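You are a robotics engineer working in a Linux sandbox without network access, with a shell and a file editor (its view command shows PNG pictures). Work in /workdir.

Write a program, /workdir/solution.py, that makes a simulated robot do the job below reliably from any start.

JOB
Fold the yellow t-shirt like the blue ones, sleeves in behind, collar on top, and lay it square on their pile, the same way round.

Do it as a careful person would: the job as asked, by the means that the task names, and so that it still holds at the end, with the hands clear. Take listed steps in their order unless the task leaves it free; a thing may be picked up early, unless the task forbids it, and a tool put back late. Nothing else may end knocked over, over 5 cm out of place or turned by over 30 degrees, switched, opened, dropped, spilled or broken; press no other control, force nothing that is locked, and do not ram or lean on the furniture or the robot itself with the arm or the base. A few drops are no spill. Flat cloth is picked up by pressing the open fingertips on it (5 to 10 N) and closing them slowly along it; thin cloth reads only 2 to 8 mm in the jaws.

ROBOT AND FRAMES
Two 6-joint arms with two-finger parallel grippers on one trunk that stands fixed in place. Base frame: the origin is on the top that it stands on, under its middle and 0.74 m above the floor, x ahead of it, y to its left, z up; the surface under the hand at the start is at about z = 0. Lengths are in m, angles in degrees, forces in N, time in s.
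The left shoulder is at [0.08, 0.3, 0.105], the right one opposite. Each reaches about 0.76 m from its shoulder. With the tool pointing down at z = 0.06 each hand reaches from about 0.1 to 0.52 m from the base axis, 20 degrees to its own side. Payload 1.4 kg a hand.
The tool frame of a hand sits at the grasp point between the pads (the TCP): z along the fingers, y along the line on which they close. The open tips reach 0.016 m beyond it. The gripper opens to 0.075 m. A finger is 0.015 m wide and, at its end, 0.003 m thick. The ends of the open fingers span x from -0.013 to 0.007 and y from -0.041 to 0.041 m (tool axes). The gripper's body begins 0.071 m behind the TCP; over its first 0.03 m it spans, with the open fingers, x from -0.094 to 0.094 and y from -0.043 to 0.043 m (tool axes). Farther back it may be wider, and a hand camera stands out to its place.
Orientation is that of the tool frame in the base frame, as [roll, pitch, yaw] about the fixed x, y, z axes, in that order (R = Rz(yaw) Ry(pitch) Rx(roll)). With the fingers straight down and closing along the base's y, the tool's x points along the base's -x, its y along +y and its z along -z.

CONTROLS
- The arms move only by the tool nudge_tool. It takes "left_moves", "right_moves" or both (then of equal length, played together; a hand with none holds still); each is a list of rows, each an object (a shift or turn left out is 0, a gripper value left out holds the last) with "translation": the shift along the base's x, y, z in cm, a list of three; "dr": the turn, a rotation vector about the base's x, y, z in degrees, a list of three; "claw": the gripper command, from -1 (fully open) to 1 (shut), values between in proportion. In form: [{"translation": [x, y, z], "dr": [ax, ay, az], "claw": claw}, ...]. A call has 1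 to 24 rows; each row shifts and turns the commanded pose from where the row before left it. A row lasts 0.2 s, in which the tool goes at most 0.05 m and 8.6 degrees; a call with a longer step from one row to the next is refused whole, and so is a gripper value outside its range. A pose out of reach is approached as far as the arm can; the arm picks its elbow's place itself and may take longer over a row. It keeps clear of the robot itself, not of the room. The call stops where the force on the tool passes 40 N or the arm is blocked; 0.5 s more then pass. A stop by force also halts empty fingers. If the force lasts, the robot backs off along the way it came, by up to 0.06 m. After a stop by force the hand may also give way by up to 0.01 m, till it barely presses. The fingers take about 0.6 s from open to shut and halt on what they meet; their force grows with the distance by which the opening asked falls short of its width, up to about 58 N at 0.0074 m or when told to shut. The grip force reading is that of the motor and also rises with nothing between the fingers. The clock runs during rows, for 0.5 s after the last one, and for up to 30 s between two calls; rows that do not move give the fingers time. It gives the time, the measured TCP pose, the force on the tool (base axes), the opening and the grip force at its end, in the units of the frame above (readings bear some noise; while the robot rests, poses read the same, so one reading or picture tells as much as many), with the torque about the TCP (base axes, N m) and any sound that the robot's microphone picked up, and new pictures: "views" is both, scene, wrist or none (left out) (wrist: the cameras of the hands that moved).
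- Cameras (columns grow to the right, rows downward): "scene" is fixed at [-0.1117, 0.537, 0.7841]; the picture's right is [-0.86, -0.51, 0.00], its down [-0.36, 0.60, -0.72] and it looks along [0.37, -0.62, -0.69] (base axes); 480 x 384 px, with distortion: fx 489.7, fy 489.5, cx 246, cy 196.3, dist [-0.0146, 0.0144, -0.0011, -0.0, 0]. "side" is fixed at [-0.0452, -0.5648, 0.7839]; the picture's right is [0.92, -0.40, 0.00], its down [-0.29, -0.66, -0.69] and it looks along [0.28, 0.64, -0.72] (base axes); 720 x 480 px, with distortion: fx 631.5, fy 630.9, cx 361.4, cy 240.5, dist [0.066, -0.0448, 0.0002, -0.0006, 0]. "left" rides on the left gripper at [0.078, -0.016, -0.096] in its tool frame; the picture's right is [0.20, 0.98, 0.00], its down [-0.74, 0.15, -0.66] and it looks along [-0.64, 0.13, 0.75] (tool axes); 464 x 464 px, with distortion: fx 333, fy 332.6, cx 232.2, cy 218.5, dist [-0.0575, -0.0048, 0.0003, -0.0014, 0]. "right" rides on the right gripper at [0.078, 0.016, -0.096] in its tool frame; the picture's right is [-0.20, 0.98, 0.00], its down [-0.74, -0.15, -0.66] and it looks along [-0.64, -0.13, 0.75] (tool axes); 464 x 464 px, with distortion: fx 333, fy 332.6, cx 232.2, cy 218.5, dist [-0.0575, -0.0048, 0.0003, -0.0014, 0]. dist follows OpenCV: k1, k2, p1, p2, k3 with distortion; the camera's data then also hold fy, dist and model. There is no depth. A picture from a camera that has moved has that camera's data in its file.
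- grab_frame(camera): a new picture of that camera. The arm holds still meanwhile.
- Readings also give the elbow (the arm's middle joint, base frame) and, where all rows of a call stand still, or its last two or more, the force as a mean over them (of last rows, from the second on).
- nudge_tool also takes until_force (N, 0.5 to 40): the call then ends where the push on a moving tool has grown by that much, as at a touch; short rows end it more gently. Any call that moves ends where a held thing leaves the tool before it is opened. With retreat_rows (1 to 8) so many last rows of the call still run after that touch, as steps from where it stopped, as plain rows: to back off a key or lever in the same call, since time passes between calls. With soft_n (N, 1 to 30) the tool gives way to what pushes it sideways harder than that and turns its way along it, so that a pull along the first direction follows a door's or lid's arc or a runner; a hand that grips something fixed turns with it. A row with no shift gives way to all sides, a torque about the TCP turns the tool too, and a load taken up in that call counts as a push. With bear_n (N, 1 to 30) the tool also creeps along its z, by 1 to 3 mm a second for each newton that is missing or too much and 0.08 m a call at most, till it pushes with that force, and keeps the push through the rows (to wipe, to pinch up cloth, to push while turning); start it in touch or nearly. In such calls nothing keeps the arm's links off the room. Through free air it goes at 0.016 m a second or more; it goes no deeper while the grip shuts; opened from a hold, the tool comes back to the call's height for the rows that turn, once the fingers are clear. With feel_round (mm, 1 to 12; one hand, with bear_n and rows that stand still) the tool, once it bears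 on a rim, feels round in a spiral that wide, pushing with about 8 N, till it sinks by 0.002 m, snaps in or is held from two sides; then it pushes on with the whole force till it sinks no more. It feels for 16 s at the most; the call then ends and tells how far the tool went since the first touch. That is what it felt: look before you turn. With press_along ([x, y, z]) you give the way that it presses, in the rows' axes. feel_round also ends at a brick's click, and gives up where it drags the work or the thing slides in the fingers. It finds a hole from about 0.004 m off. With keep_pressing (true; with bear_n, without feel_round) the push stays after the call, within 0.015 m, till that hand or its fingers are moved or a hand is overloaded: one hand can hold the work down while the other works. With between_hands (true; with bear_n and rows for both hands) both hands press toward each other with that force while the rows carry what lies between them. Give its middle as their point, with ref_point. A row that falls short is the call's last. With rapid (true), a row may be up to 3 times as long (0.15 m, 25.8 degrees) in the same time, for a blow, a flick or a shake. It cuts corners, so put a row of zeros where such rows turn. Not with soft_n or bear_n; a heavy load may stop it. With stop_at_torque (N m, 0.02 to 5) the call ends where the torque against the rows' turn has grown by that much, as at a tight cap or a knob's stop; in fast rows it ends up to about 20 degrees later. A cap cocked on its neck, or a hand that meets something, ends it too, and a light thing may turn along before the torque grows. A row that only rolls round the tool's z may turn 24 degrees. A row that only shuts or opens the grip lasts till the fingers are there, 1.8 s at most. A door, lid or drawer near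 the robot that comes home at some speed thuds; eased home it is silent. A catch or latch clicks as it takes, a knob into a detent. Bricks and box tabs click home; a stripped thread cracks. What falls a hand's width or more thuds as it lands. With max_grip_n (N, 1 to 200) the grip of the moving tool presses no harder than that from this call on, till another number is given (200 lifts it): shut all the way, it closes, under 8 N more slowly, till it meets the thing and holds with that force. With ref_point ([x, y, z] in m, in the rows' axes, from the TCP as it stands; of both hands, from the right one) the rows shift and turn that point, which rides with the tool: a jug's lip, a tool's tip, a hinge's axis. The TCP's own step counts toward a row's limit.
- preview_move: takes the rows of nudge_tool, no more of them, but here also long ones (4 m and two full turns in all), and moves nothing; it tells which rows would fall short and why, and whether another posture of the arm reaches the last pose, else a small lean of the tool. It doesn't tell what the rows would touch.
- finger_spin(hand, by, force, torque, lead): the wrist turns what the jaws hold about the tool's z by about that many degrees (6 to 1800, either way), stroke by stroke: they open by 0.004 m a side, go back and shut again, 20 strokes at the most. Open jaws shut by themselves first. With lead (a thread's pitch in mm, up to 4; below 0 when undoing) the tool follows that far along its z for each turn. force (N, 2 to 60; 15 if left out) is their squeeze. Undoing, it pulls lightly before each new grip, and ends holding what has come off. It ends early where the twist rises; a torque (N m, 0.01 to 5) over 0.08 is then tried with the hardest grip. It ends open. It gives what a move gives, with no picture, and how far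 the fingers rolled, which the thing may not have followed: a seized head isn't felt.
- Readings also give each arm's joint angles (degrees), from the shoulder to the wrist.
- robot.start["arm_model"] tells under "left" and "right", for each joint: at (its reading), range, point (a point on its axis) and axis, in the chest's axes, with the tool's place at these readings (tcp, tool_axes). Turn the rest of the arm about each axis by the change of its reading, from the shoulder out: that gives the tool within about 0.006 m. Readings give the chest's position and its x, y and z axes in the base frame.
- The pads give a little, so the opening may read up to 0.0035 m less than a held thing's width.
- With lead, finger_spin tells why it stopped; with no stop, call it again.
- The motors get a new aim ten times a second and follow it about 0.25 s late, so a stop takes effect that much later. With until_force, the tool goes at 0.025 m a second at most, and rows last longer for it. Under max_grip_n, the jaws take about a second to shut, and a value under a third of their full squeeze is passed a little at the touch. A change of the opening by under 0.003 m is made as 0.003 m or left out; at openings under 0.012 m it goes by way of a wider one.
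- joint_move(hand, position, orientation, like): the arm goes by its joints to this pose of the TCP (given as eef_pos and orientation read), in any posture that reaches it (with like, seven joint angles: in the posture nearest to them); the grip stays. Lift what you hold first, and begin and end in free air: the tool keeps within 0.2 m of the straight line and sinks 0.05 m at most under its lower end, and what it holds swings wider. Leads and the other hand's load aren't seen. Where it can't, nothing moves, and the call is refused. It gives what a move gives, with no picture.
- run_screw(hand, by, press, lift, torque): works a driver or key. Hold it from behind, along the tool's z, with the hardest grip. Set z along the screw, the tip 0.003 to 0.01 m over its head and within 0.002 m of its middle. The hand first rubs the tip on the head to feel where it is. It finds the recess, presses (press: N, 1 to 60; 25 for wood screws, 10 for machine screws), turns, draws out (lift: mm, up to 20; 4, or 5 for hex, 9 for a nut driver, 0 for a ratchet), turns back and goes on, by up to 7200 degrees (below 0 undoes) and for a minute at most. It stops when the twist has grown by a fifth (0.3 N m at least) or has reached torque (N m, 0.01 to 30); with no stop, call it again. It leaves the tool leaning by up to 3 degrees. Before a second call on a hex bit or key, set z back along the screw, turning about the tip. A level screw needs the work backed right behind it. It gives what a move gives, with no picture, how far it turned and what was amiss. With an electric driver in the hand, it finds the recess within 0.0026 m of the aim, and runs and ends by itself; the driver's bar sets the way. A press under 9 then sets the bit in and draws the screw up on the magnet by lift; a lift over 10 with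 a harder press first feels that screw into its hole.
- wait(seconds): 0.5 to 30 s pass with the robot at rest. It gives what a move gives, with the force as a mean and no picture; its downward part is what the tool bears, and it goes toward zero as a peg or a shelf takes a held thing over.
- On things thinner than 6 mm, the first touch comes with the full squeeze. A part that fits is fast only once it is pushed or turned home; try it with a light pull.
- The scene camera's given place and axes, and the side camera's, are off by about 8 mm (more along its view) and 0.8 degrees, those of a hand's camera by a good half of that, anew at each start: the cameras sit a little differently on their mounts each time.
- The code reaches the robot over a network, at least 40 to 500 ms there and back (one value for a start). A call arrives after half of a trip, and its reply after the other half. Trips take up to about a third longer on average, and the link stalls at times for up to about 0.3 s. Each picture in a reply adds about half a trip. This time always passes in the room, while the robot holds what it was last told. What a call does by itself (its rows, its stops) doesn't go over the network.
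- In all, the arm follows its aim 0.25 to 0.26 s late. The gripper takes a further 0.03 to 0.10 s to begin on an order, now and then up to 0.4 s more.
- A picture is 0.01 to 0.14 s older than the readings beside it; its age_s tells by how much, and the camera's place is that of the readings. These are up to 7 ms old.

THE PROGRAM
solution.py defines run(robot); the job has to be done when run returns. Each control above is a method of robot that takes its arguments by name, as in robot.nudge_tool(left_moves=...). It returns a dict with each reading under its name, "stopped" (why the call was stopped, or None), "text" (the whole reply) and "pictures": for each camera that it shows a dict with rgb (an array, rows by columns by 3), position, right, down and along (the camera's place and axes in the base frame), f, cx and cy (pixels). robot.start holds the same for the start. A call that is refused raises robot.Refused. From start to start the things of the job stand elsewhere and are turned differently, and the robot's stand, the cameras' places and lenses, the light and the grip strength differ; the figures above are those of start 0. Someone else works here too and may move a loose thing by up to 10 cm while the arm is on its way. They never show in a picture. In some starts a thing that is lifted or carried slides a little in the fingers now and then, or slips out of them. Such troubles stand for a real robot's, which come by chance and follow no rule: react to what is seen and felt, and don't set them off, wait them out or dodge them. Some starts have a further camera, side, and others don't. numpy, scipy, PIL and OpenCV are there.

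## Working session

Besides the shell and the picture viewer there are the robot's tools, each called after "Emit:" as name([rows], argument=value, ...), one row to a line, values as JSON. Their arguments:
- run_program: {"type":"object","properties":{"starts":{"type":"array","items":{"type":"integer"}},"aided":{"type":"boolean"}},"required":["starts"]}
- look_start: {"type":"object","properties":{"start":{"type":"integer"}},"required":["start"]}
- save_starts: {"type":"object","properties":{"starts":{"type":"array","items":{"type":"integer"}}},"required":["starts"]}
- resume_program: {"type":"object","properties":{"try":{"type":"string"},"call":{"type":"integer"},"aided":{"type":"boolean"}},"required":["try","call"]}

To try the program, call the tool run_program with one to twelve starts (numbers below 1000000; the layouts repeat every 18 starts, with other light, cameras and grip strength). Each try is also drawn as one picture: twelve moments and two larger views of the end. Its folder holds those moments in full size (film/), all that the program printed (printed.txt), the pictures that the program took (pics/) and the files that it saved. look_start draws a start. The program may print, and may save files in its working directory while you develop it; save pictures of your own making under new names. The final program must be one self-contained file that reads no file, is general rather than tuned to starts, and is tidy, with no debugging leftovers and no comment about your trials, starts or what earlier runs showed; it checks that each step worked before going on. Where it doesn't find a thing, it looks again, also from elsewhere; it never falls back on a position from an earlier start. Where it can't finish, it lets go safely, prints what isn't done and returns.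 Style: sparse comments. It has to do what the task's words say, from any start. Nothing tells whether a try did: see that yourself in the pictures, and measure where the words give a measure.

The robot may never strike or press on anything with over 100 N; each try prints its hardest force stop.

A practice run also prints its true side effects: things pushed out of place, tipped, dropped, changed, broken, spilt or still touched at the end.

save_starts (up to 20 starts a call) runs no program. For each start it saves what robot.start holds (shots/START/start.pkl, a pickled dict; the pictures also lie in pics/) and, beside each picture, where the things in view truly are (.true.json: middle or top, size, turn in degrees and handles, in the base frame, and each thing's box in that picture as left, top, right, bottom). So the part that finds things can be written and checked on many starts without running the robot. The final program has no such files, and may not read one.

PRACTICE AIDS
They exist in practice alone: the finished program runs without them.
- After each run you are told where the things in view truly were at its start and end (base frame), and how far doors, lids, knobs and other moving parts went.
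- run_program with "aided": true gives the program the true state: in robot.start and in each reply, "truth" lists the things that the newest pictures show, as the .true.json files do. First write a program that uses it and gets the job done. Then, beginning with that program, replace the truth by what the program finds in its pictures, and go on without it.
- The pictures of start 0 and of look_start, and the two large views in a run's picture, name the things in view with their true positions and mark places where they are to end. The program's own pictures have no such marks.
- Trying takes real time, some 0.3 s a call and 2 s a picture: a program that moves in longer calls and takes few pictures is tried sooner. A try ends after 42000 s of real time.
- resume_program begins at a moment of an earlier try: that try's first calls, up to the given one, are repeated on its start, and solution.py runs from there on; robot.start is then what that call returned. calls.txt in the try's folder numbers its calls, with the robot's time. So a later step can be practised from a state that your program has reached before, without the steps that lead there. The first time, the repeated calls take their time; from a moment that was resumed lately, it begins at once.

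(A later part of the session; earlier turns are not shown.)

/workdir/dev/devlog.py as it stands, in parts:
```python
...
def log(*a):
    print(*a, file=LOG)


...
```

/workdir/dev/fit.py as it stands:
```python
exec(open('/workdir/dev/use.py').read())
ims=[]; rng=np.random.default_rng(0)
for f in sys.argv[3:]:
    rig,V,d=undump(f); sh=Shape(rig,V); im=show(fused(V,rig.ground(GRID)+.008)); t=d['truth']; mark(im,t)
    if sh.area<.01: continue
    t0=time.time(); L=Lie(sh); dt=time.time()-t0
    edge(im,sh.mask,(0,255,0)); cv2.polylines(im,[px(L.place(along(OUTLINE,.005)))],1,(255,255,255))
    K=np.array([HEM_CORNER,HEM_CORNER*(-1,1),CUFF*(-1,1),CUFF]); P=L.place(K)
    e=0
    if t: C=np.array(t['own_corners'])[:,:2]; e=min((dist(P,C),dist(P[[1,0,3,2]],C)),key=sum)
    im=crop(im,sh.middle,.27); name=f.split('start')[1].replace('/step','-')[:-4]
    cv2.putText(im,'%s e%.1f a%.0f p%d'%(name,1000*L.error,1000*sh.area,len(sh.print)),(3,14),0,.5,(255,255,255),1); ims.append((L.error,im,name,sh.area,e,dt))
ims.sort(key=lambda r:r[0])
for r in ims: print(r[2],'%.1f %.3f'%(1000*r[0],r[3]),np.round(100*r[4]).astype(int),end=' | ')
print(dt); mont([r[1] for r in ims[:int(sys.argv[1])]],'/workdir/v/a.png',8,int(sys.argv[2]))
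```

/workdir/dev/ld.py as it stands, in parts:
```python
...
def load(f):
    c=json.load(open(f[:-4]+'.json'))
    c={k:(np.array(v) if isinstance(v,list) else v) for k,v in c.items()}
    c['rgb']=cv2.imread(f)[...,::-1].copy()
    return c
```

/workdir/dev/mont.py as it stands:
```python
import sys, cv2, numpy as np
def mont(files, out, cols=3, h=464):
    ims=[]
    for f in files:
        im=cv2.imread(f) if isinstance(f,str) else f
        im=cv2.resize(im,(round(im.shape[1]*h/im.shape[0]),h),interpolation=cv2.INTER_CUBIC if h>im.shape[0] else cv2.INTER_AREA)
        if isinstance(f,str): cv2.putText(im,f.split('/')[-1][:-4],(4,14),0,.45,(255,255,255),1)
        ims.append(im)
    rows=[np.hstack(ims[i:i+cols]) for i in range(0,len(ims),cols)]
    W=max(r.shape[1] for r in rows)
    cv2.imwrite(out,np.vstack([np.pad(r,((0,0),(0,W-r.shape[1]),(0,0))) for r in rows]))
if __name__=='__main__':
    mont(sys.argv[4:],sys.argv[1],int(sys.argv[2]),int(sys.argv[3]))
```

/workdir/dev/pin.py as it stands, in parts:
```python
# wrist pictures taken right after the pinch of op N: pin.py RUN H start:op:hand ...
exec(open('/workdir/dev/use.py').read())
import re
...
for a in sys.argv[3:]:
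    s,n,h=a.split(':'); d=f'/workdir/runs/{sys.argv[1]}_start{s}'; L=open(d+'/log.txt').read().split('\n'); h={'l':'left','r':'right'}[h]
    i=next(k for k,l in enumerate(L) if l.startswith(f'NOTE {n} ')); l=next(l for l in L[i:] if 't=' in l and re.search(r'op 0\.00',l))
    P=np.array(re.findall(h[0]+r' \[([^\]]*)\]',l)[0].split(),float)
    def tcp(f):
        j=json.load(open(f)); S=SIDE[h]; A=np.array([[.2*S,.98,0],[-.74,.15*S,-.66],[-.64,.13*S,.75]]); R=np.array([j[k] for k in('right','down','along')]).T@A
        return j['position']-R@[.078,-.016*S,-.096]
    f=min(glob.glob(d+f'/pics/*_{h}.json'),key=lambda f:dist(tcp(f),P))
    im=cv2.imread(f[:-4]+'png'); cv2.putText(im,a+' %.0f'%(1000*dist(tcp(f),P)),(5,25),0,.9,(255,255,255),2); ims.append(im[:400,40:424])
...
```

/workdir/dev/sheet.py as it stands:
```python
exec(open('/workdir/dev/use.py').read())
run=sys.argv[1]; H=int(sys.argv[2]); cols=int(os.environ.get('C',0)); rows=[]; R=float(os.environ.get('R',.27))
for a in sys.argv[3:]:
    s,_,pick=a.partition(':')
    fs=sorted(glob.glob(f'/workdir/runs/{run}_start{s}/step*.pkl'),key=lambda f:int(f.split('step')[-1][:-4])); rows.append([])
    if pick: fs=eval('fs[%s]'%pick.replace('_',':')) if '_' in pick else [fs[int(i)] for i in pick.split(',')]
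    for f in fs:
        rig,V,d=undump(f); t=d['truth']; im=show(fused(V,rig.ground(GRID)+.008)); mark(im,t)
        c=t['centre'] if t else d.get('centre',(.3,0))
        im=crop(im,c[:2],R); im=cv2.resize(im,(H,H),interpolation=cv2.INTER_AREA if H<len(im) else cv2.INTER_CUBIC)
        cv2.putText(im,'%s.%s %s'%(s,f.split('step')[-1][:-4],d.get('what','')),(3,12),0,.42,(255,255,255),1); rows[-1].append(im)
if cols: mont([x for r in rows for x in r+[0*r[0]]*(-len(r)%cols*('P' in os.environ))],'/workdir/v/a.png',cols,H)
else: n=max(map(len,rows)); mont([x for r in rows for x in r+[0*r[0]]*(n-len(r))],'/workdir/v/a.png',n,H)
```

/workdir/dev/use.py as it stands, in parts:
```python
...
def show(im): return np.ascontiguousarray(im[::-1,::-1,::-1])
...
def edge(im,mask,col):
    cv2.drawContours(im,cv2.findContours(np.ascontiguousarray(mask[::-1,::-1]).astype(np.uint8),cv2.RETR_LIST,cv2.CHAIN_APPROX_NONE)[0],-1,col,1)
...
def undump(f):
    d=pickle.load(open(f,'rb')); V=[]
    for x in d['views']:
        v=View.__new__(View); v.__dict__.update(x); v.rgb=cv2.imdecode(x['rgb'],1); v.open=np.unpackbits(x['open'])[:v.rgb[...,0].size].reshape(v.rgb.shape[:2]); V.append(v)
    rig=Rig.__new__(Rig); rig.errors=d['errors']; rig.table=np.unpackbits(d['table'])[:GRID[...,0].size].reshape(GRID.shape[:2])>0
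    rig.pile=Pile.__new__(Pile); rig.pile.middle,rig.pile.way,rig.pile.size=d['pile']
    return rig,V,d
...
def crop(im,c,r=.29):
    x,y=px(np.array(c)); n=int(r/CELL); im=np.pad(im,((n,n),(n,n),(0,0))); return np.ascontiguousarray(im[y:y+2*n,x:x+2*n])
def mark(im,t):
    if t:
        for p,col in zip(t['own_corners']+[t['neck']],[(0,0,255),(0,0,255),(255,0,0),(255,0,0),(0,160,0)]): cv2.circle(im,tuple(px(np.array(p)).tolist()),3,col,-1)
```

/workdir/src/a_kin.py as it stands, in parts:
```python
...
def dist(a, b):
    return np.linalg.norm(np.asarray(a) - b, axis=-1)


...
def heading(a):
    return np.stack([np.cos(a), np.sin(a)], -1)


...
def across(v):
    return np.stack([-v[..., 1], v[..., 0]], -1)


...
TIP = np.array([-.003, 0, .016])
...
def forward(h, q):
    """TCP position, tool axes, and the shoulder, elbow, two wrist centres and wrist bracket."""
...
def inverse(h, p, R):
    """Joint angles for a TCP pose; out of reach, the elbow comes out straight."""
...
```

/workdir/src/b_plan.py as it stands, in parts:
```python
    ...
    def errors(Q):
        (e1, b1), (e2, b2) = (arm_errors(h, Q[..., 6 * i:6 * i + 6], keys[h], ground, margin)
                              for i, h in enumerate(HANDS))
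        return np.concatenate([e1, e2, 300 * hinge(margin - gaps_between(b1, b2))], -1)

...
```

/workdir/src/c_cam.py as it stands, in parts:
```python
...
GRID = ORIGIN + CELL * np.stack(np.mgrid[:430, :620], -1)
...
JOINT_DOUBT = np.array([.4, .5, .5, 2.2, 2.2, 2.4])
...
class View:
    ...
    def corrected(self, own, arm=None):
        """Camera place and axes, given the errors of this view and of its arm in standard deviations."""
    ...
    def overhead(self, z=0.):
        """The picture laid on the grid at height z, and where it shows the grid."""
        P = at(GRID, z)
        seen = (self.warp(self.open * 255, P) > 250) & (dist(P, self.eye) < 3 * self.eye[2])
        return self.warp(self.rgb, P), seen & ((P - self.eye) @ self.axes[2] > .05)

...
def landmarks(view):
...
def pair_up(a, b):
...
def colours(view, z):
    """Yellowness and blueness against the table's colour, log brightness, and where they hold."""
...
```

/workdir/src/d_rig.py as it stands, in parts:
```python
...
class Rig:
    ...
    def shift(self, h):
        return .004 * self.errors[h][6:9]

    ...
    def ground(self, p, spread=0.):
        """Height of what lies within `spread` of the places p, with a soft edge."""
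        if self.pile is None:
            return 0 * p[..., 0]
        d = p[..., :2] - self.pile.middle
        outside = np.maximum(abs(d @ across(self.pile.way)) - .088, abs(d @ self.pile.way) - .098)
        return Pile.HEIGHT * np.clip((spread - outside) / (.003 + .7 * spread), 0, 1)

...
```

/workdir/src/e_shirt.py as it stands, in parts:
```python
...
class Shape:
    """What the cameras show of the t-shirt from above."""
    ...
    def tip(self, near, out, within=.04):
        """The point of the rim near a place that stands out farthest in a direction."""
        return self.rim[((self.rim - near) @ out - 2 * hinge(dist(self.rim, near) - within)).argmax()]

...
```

View /workdir/v/a.png

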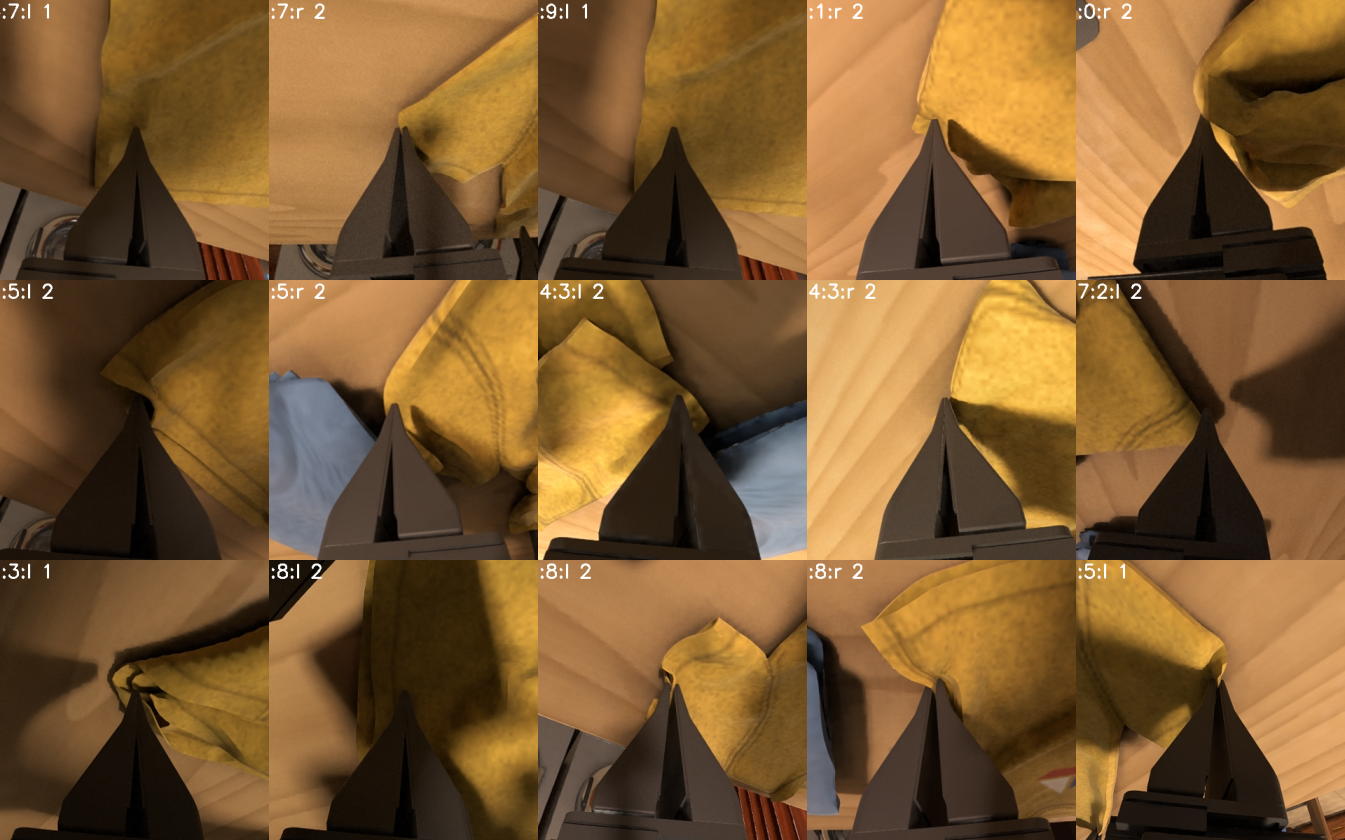

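```bash
cd /workdir; cat > dev/c14.py <<'E'
exec(open('/workdir/dev/use.py').read())
import re
out=[]
for d in sorted(glob.glob('/workdir/runs/011_*')):
    s=d.split('start')[1]; L=open(d+'/log.txt').read().split('\n')
    for n in range(12):
        if not os.path.exists(f'{d}/step{n+1}.pkl'): break
        rig,V,D=undump(f'{d}/step{n}.pkl'); i=next(k for k,l in enumerate(L) if l.startswith(f'NOTE {n} ')); j=next(k for k,l in enumerate(L) if l.startswith(f'NOTE {n+1} '))
        hl=next(l for l in L[i:j] if l.startswith('handle')); G={a:(np.array(b.replace(',',' ').split(),float),float(c)) for a,b,c in re.findall(r"'(\w+)': \(array\(\[([^\]]*)\]\), ([-\d.]+)",hl)}
        l=next((l for l in L[i:j] if 't=' in l and re.search(r'op 0\.00',l)),None)
        if not l or 'row' in l: continue
        marks=[landmarks(v) for v in V[:4]]
        for h,(e,a) in G.items():
            m=re.findall(h[0]+r' \[([^\]]*)\] F\[[^\]]*\] op ([\d.]+)',l)[0]; P=np.array(m[0].split(),float); op=float(m[1])
            v0=next(v for v in V if v.name==h); p0,R0,_=forward(h,v0.joints); me=(v0.read[0]-p0)@R0; ma=v0.read[1]@R0
            def tcp(f):
                j=json.load(open(f)); R=np.array([j[k] for k in('right','down','along')]).T@ma; return j['position']-R@me,R
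            f=min(glob.glob(d+f'/pics/*_{h}.json'),key=lambda f:dist(tcp(f)[0],P)); p,R=tcp(f); q=inverse(h,p,R)
            v=View.__new__(View); v.__dict__.update(v0.__dict__); v.rgb=np.ascontiguousarray(cv2.imread(f[:-4]+'png')[...,::-1]); v.joints=q; v.open=np.ones((464,464),np.uint8); v.read=p+R@me,ma@R.T
            v.eye,v.axes=v.corrected(np.zeros(6),rig.errors[h])
            pt,Rt,_=forward(h,q+JOINT_DOUBT*rig.errors[h][:6]); tip=pt+Rt@TIP+rig.shift(h)
            mk=landmarks(v); prs=[x for x in (pair_up(mk,b) for b in marks) if x is not None]; w=heading(np.radians(a)); want=e+(.018 if int(s)//18%2 else .01)*w
            res=[np.nan]*3
            if prs:
                A,B=map(np.concatenate,zip(*prs)); k=dist(A,tip[:2])<.13
                if k.sum()>8:
                    A,B=A[k],B[k]; r=A-v.eye[:2]; M=np.zeros((2*len(A),3)); M[::2,0]=M[1::2,1]=1; M[:,2]=r.ravel()/v.eye[2]; x=np.linalg.lstsq(M,(B-A).ravel(),rcond=None)[0]; res=[x[:2]@w,x[:2]@across(w),x[2]]
            T=np.array(D['truth']['own_corners'])[:,:2]
            out.append((int(s),n,h=='left',op,(tip[:2]-want)@w,(tip[:2]-want)@across(w),tip[2]-.022,*res,Rt[2,1]*np.sign(Rt[:2,1]@w),np.degrees(np.arccos(-Rt[2,2])),dist(T,e).min()))
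out=np.array(out,float); np.save('/tmp/pins.npy',out); o=out.copy(); o[:,[3,4,5,6,7,8,9,12]]*=1000; o[:,10]*=57
print('cols: op | reading-based along, across, z | grain-based along, across, z | jaw slope deg, tilt, dist to corner'); print(len(o),np.isnan(o[:,7]).sum())
print(np.nanpercentile(o[:,3:],[5,25,50,75,95],axis=0).round(1)); np.set_printoptions(precision=0); print(o[o[:,3]<.8])
E
python3 dev/c14.py
```

```text
cols: op | reading-based along, across, z | grain-based along, across, z | jaw slope deg, tilt, dist to corner
190 174
[[  0.   -2.5  -2.9 -11.3  -9.9 -13.6  -6.1  -5.1   1.2   4.6]
 [  1.9  -1.   -1.3  -7.1  -3.   -6.2  -3.9  -2.1   2.4  10.5]
 [  2.2   0.2   0.2  -3.9  -1.1  -2.   -2.5  -0.6   5.2  21.7]
 [  2.7   1.8   1.5  -1.2   4.1   1.4  -0.3   0.7   9.2  62. ]
 [  3.7   3.4   3.1   3.4  11.2   6.9   2.5   2.5  22.4 122.9]]
[[107.   2.   1.   0.   1.  -3.  -6.  nan  nan  nan  -1.   3.  75.]
 [134.   3.   1.   0.   1.  -3. -12.  nan  nan  nan   1.   1.  17.]
 [134.   3.   0.   0.   0.   4.  -6.  nan  nan  nan   2.   4.  24.]
 [134.   4.   0.   0.  -1.   2.  -3.  nan  nan  nan   3.   5.  17.]
 [134.   6.   1.   0.  -1.  -2.  29.  nan  nan  nan  -0.  21.  77.]
 [134.   7.   1.   0.   3.  -1. -10.  nan  nan  nan  -7.  12.   9.]
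 [ 24.   7.   1.   0.   2.   3.  -4.  nan  nan  nan   2.   4.  88.]
 [ 24.   8.   1.   0.   2.   2.  -7.  nan  nan  nan   2.   2.  93.]
 [ 24.   9.   1.   0.  -0.   2.  -6.  nan  nan  nan   1.   1.  90.]
 [ 24.  10.   1.   0.   2.   1.  -4.  nan  nan  nan   2.   2.  78.]
 [ 57.   1.   0.   0.  -1.   1.  -5.  nan  nan  nan  -4.   7.  95.]
 [ 66.   9.   1.   0.  -1.  -1.  33.  nan  nan  nan  -1.   4.   9.]
 [ 77.   5.   1.   0.   3.  -0. -11.  nan  nan  nan  -1.   1.  31.]
 [ 77.   5.   0.   0.   3.   0.  -4.  nan  nan  nan   1.   1.  46.]
 [ 90.   0.   0.   0.  -2.   0.  -2.  nan  nan  nan  -0.   4.  92.]
 [ 90.   3.   1.   0.  -1.   1.  -1.  nan  nan  nan  -2.   2. 107.]
 [ 90.   8.   1.   0. -10.   5.  -1.  nan  nan  nan  -5.  14. 123.]]
```

```bash
cd /workdir; sed -i "s#mont(\[r\[1\] for r in ims\[:int(sys.argv\[1\])\]\],'/workdir/v/a.png',8#mont([r[1] for r in ims[:int(sys.argv[1])]],'/workdir/v/a.png',6#" dev/fit.py; F=""; for a in 24.4 24.7 57.9 57.4 66.4 107.10 107.7 90.8 90.9 136.5 136.8 122.5 77.4 16.3 134.6 66.8 57.8 24.11; do F="$F runs/011_start${a%.*}/step${a#*.}.pkl"; done; python3 dev/fit.py 18 250 $F && echo ok
```

```text
66-8 6.5 0.105 [1 0 2 3] | 24-7 6.7 0.107 [5 2 1 1] | 24-11 6.8 0.104 [2 2 1 4] | 57-8 7.2 0.107 [1 3 2 1] | 134-6 7.6 0.108 [4 1 3 3] | 136-5 8.1 0.100 [2 3 2 0] | 57-9 9.2 0.094 [ 3  1 14  1] | 16-3 10.3 0.096 [5 6 5 3] | 77-4 10.7 0.098 [6 7 5 3] | 90-8 11.2 0.081 [38  2 33  7] | 136-8 11.3 0.096 [2 5 1 2] | 66-4 11.7 0.051 [6 7 4 4] | 57-4 12.4 0.053 [25 38 11 27] | 24-4 12.5 0.088 [7 8 1 3] | 90-9 12.9 0.070 [36  3 21  8] | 107-10 13.6 0.051 [39 28 26 13] | 122-5 14.4 0.078 [33 12  3 28] | 107-7 18.3 0.037 [30 37 12 17] | 0.40091729164123535
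ok
```

View /workdir/v/a.png

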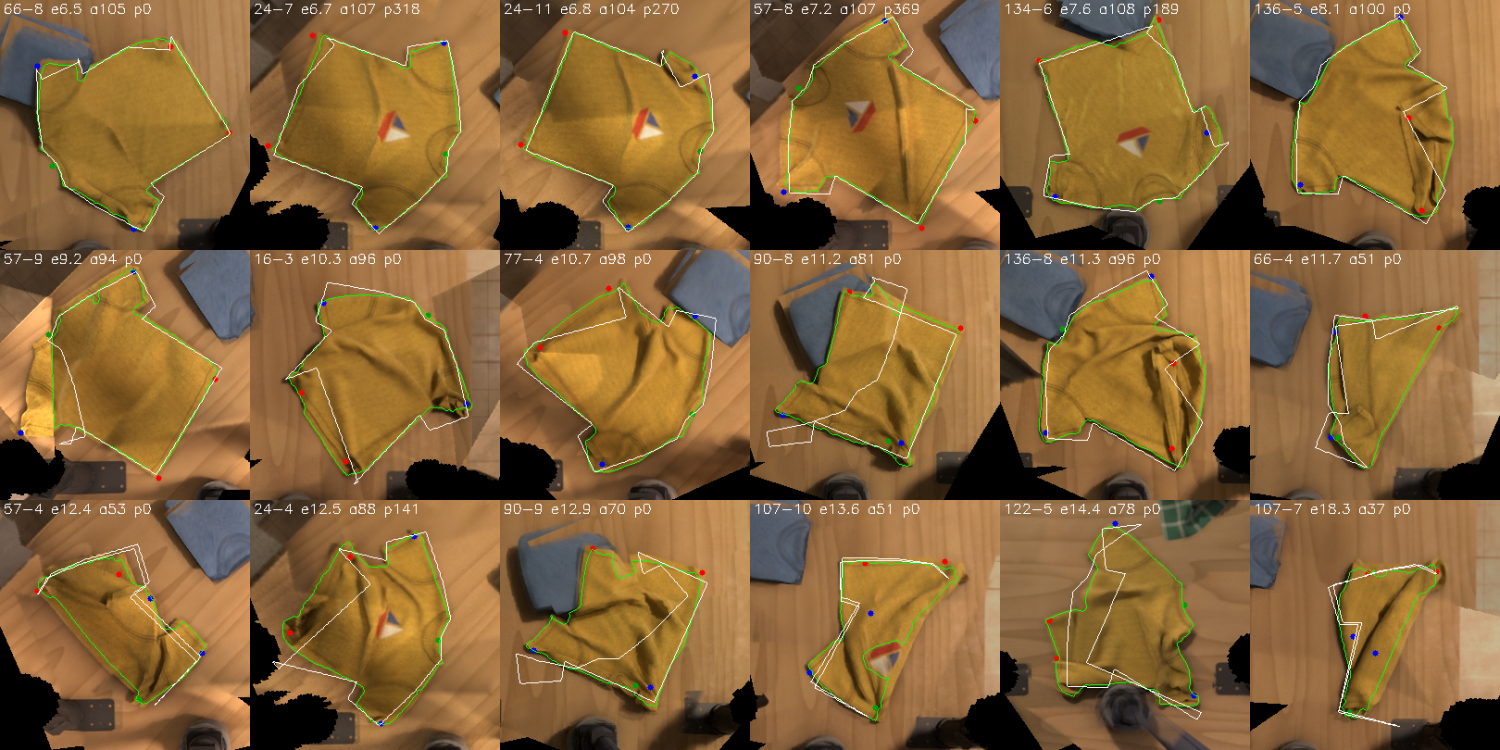

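```bash
cd /workdir; cat > dev/c15.py <<'E'
exec(open('/workdir/dev/use.py').read())
ims=[]
for a in sys.argv[2:]:
    s,n=a.split('.'); rig,V,d=undump(f'/workdir/runs/{sys.argv[1]}_start{s}/step{n}.pkl'); c=d['truth']['centre'][:2]; sh=Shape(rig,V)
    for v in V[:4]:
        z=rig.ground(GRID)+.005; im,seen=v.overhead(z); im=show(im*seen[...,None]); m=colours(v,z); edge(im,(m[0]>.24)&m[3],(255,0,255)); edge(im,sh.mask,(0,255,0)); mark(im,d['truth']); ims.append(crop(im,c,.27))
mont(ims,'/workdir/v/a.png',4,300)
E
python3 dev/c15.py 011 107.7 57.9 24.7 && echo ok
```

```text
ok
```

View /workdir/v/a.png

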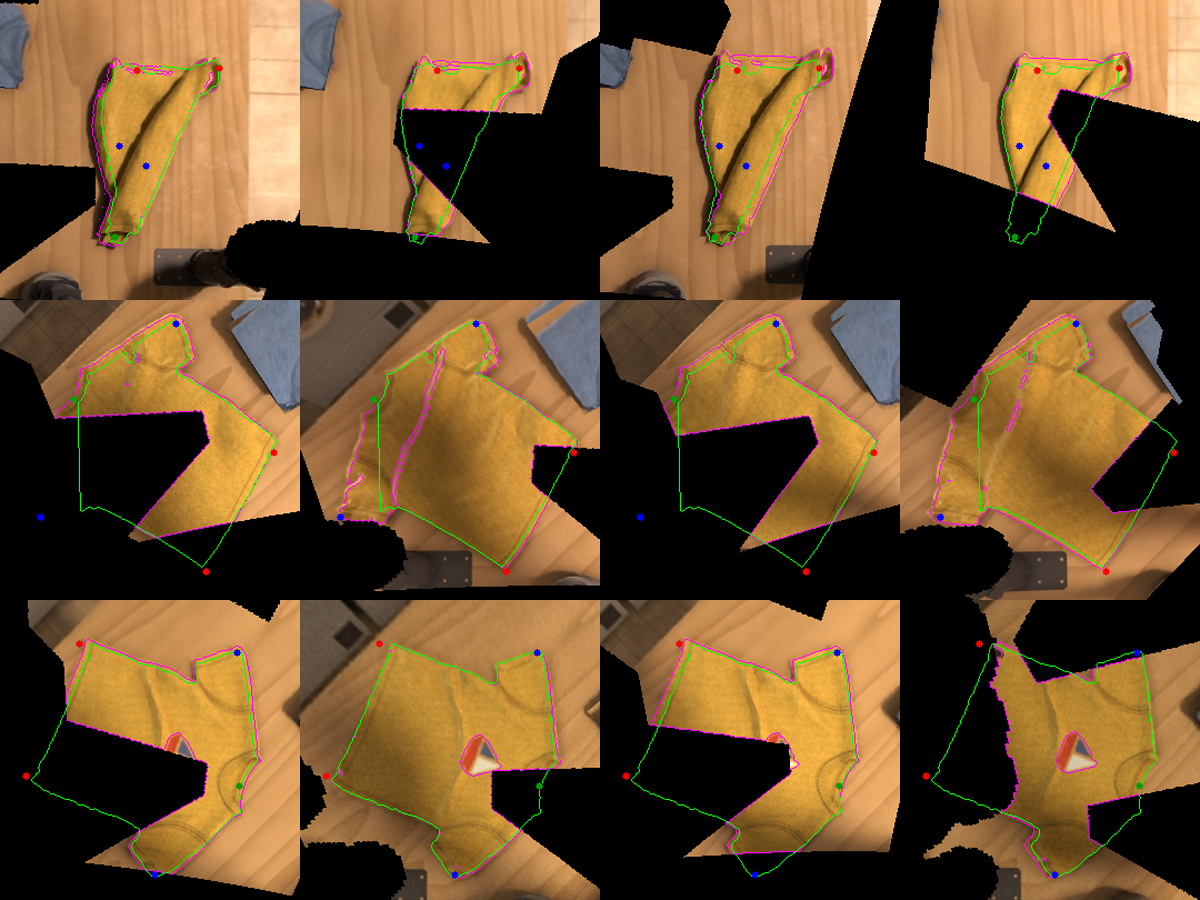

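```bash
cd /workdir; R=.22 C=4 python3 dev/sheet.py 011 370 57:10,11,12 49:6 119:4,5,6,7 && for s in 119 57 49 122; do grep -A2 'STRIP' runs/011_start$s/log.txt | grep -v '^--' | tr -d '\n' | sed 's/  */ /g; s/STRIP/\nSTRIP/g'; echo; done
```

```text
STRIP length 0.362 [[-0.074 -0.075 -0.078 -0.084 -0.085 -0.088 -0.089 -0.09 -0.09 -0.089 -0.09 -0.076] [ 0.077 0.078 0.08 0.083 0.085 0.086 0.086 0.086 0.089 0.091 0.089 0.082]]
STRIP length 0.185 [[-0.09 -0.096 -0.099 -0.098 -0.097 -0.095] [ 0.091 0.094 0.098 0.097 0.099 0.098]]
STRIP length 0.196 [[-0.056 -0.079 -0.083 -0.085 -0.083 -0.075] [ 0.04 0.072 0.085 0.095 0.079 0.073]]

STRIP length 0.355 [[-0.067 -0.071 -0.072 -0.074 -0.076 -0.079 -0.08 -0.081 -0.084 -0.086 -0.088 -0.093] [ 0.059 0.07 0.075 0.075 0.077 0.079 0.082 0.082 0.082 0.086 0.091 0.091]]

STRIP length 0.381 [[-0.064 -0.068 -0.072 -0.075 -0.078 -0.081 -0.081 -0.079 -0.082 -0.085 -0.089 -0.092] [ 0.064 0.069 0.072 0.075 0.078 0.081 0.082 0.083 0.086 0.088 0.088 0.086]]
STRIP length 0.225 [[-0.072 -0.083 -0.081 -0.083 -0.085 -0.086 -0.088] [ 0.072 0.081 0.082 0.085 0.087 0.086 0.088]]
STRIP length 0.246 [[-0.036 -0.062 -0.076 -0.084 -0.091 -0.097 -0.103 -0.001] [ 0.05 0.068 0.078 0.084 0.102 0.103 0.097 0.069]]

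STRIP length 0.386 [[-0.068 -0.07 -0.069 -0.068 -0.075 -0.075 -0.077 -0.079 -0.08 -0.087 -0.094 -0.092] [ 0.065 0.069 0.072 0.074 0.074 0.076 0.08 0.083 0.085 0.09 0.093 0.096]]
```

```bash
cd /workdir; ls; wc -l src/*.py dev/*.py
```

```text
__pycache__
dev
mk.sh
mk2.sh
pics
runs
shots
solution.py
src
start0
v
   130 src/a_kin.py
   214 src/b_plan.py
   244 src/c_cam.py
   233 src/d_rig.py
   158 src/e_shirt.py
   337 src/f_job.py
    84 dev/arms.py
    23 dev/c1.py
    27 dev/c10.py
    25 dev/c11.py
    51 dev/c12.py
    27 dev/c13.py
    32 dev/c14.py
     7 dev/c15.py
    35 dev/c2.py
    23 dev/c3.py
    43 dev/c4.py
    35 dev/c5.py
    44 dev/c6.py
    38 dev/c7.py
    34 dev/c8.py
    13 dev/c9.py
    43 dev/devlog.py
    15 dev/e1.py
    21 dev/e2.py
    91 dev/e3.py
    39 dev/e4.py
    38 dev/fake.py
    53 dev/fake2.py
    92 dev/fake3.py
    15 dev/fit.py
    19 dev/kin.py
     9 dev/ld.py
   146 dev/lib.py
    13 dev/mont.py
    14 dev/pin.py
    13 dev/sheet.py
     9 dev/t.py
    33 dev/use.py
    22 dev/vs.py
   172 dev/x1.py
    53 dev/x2.py
    23 dev/x3.py
  2790 total
```

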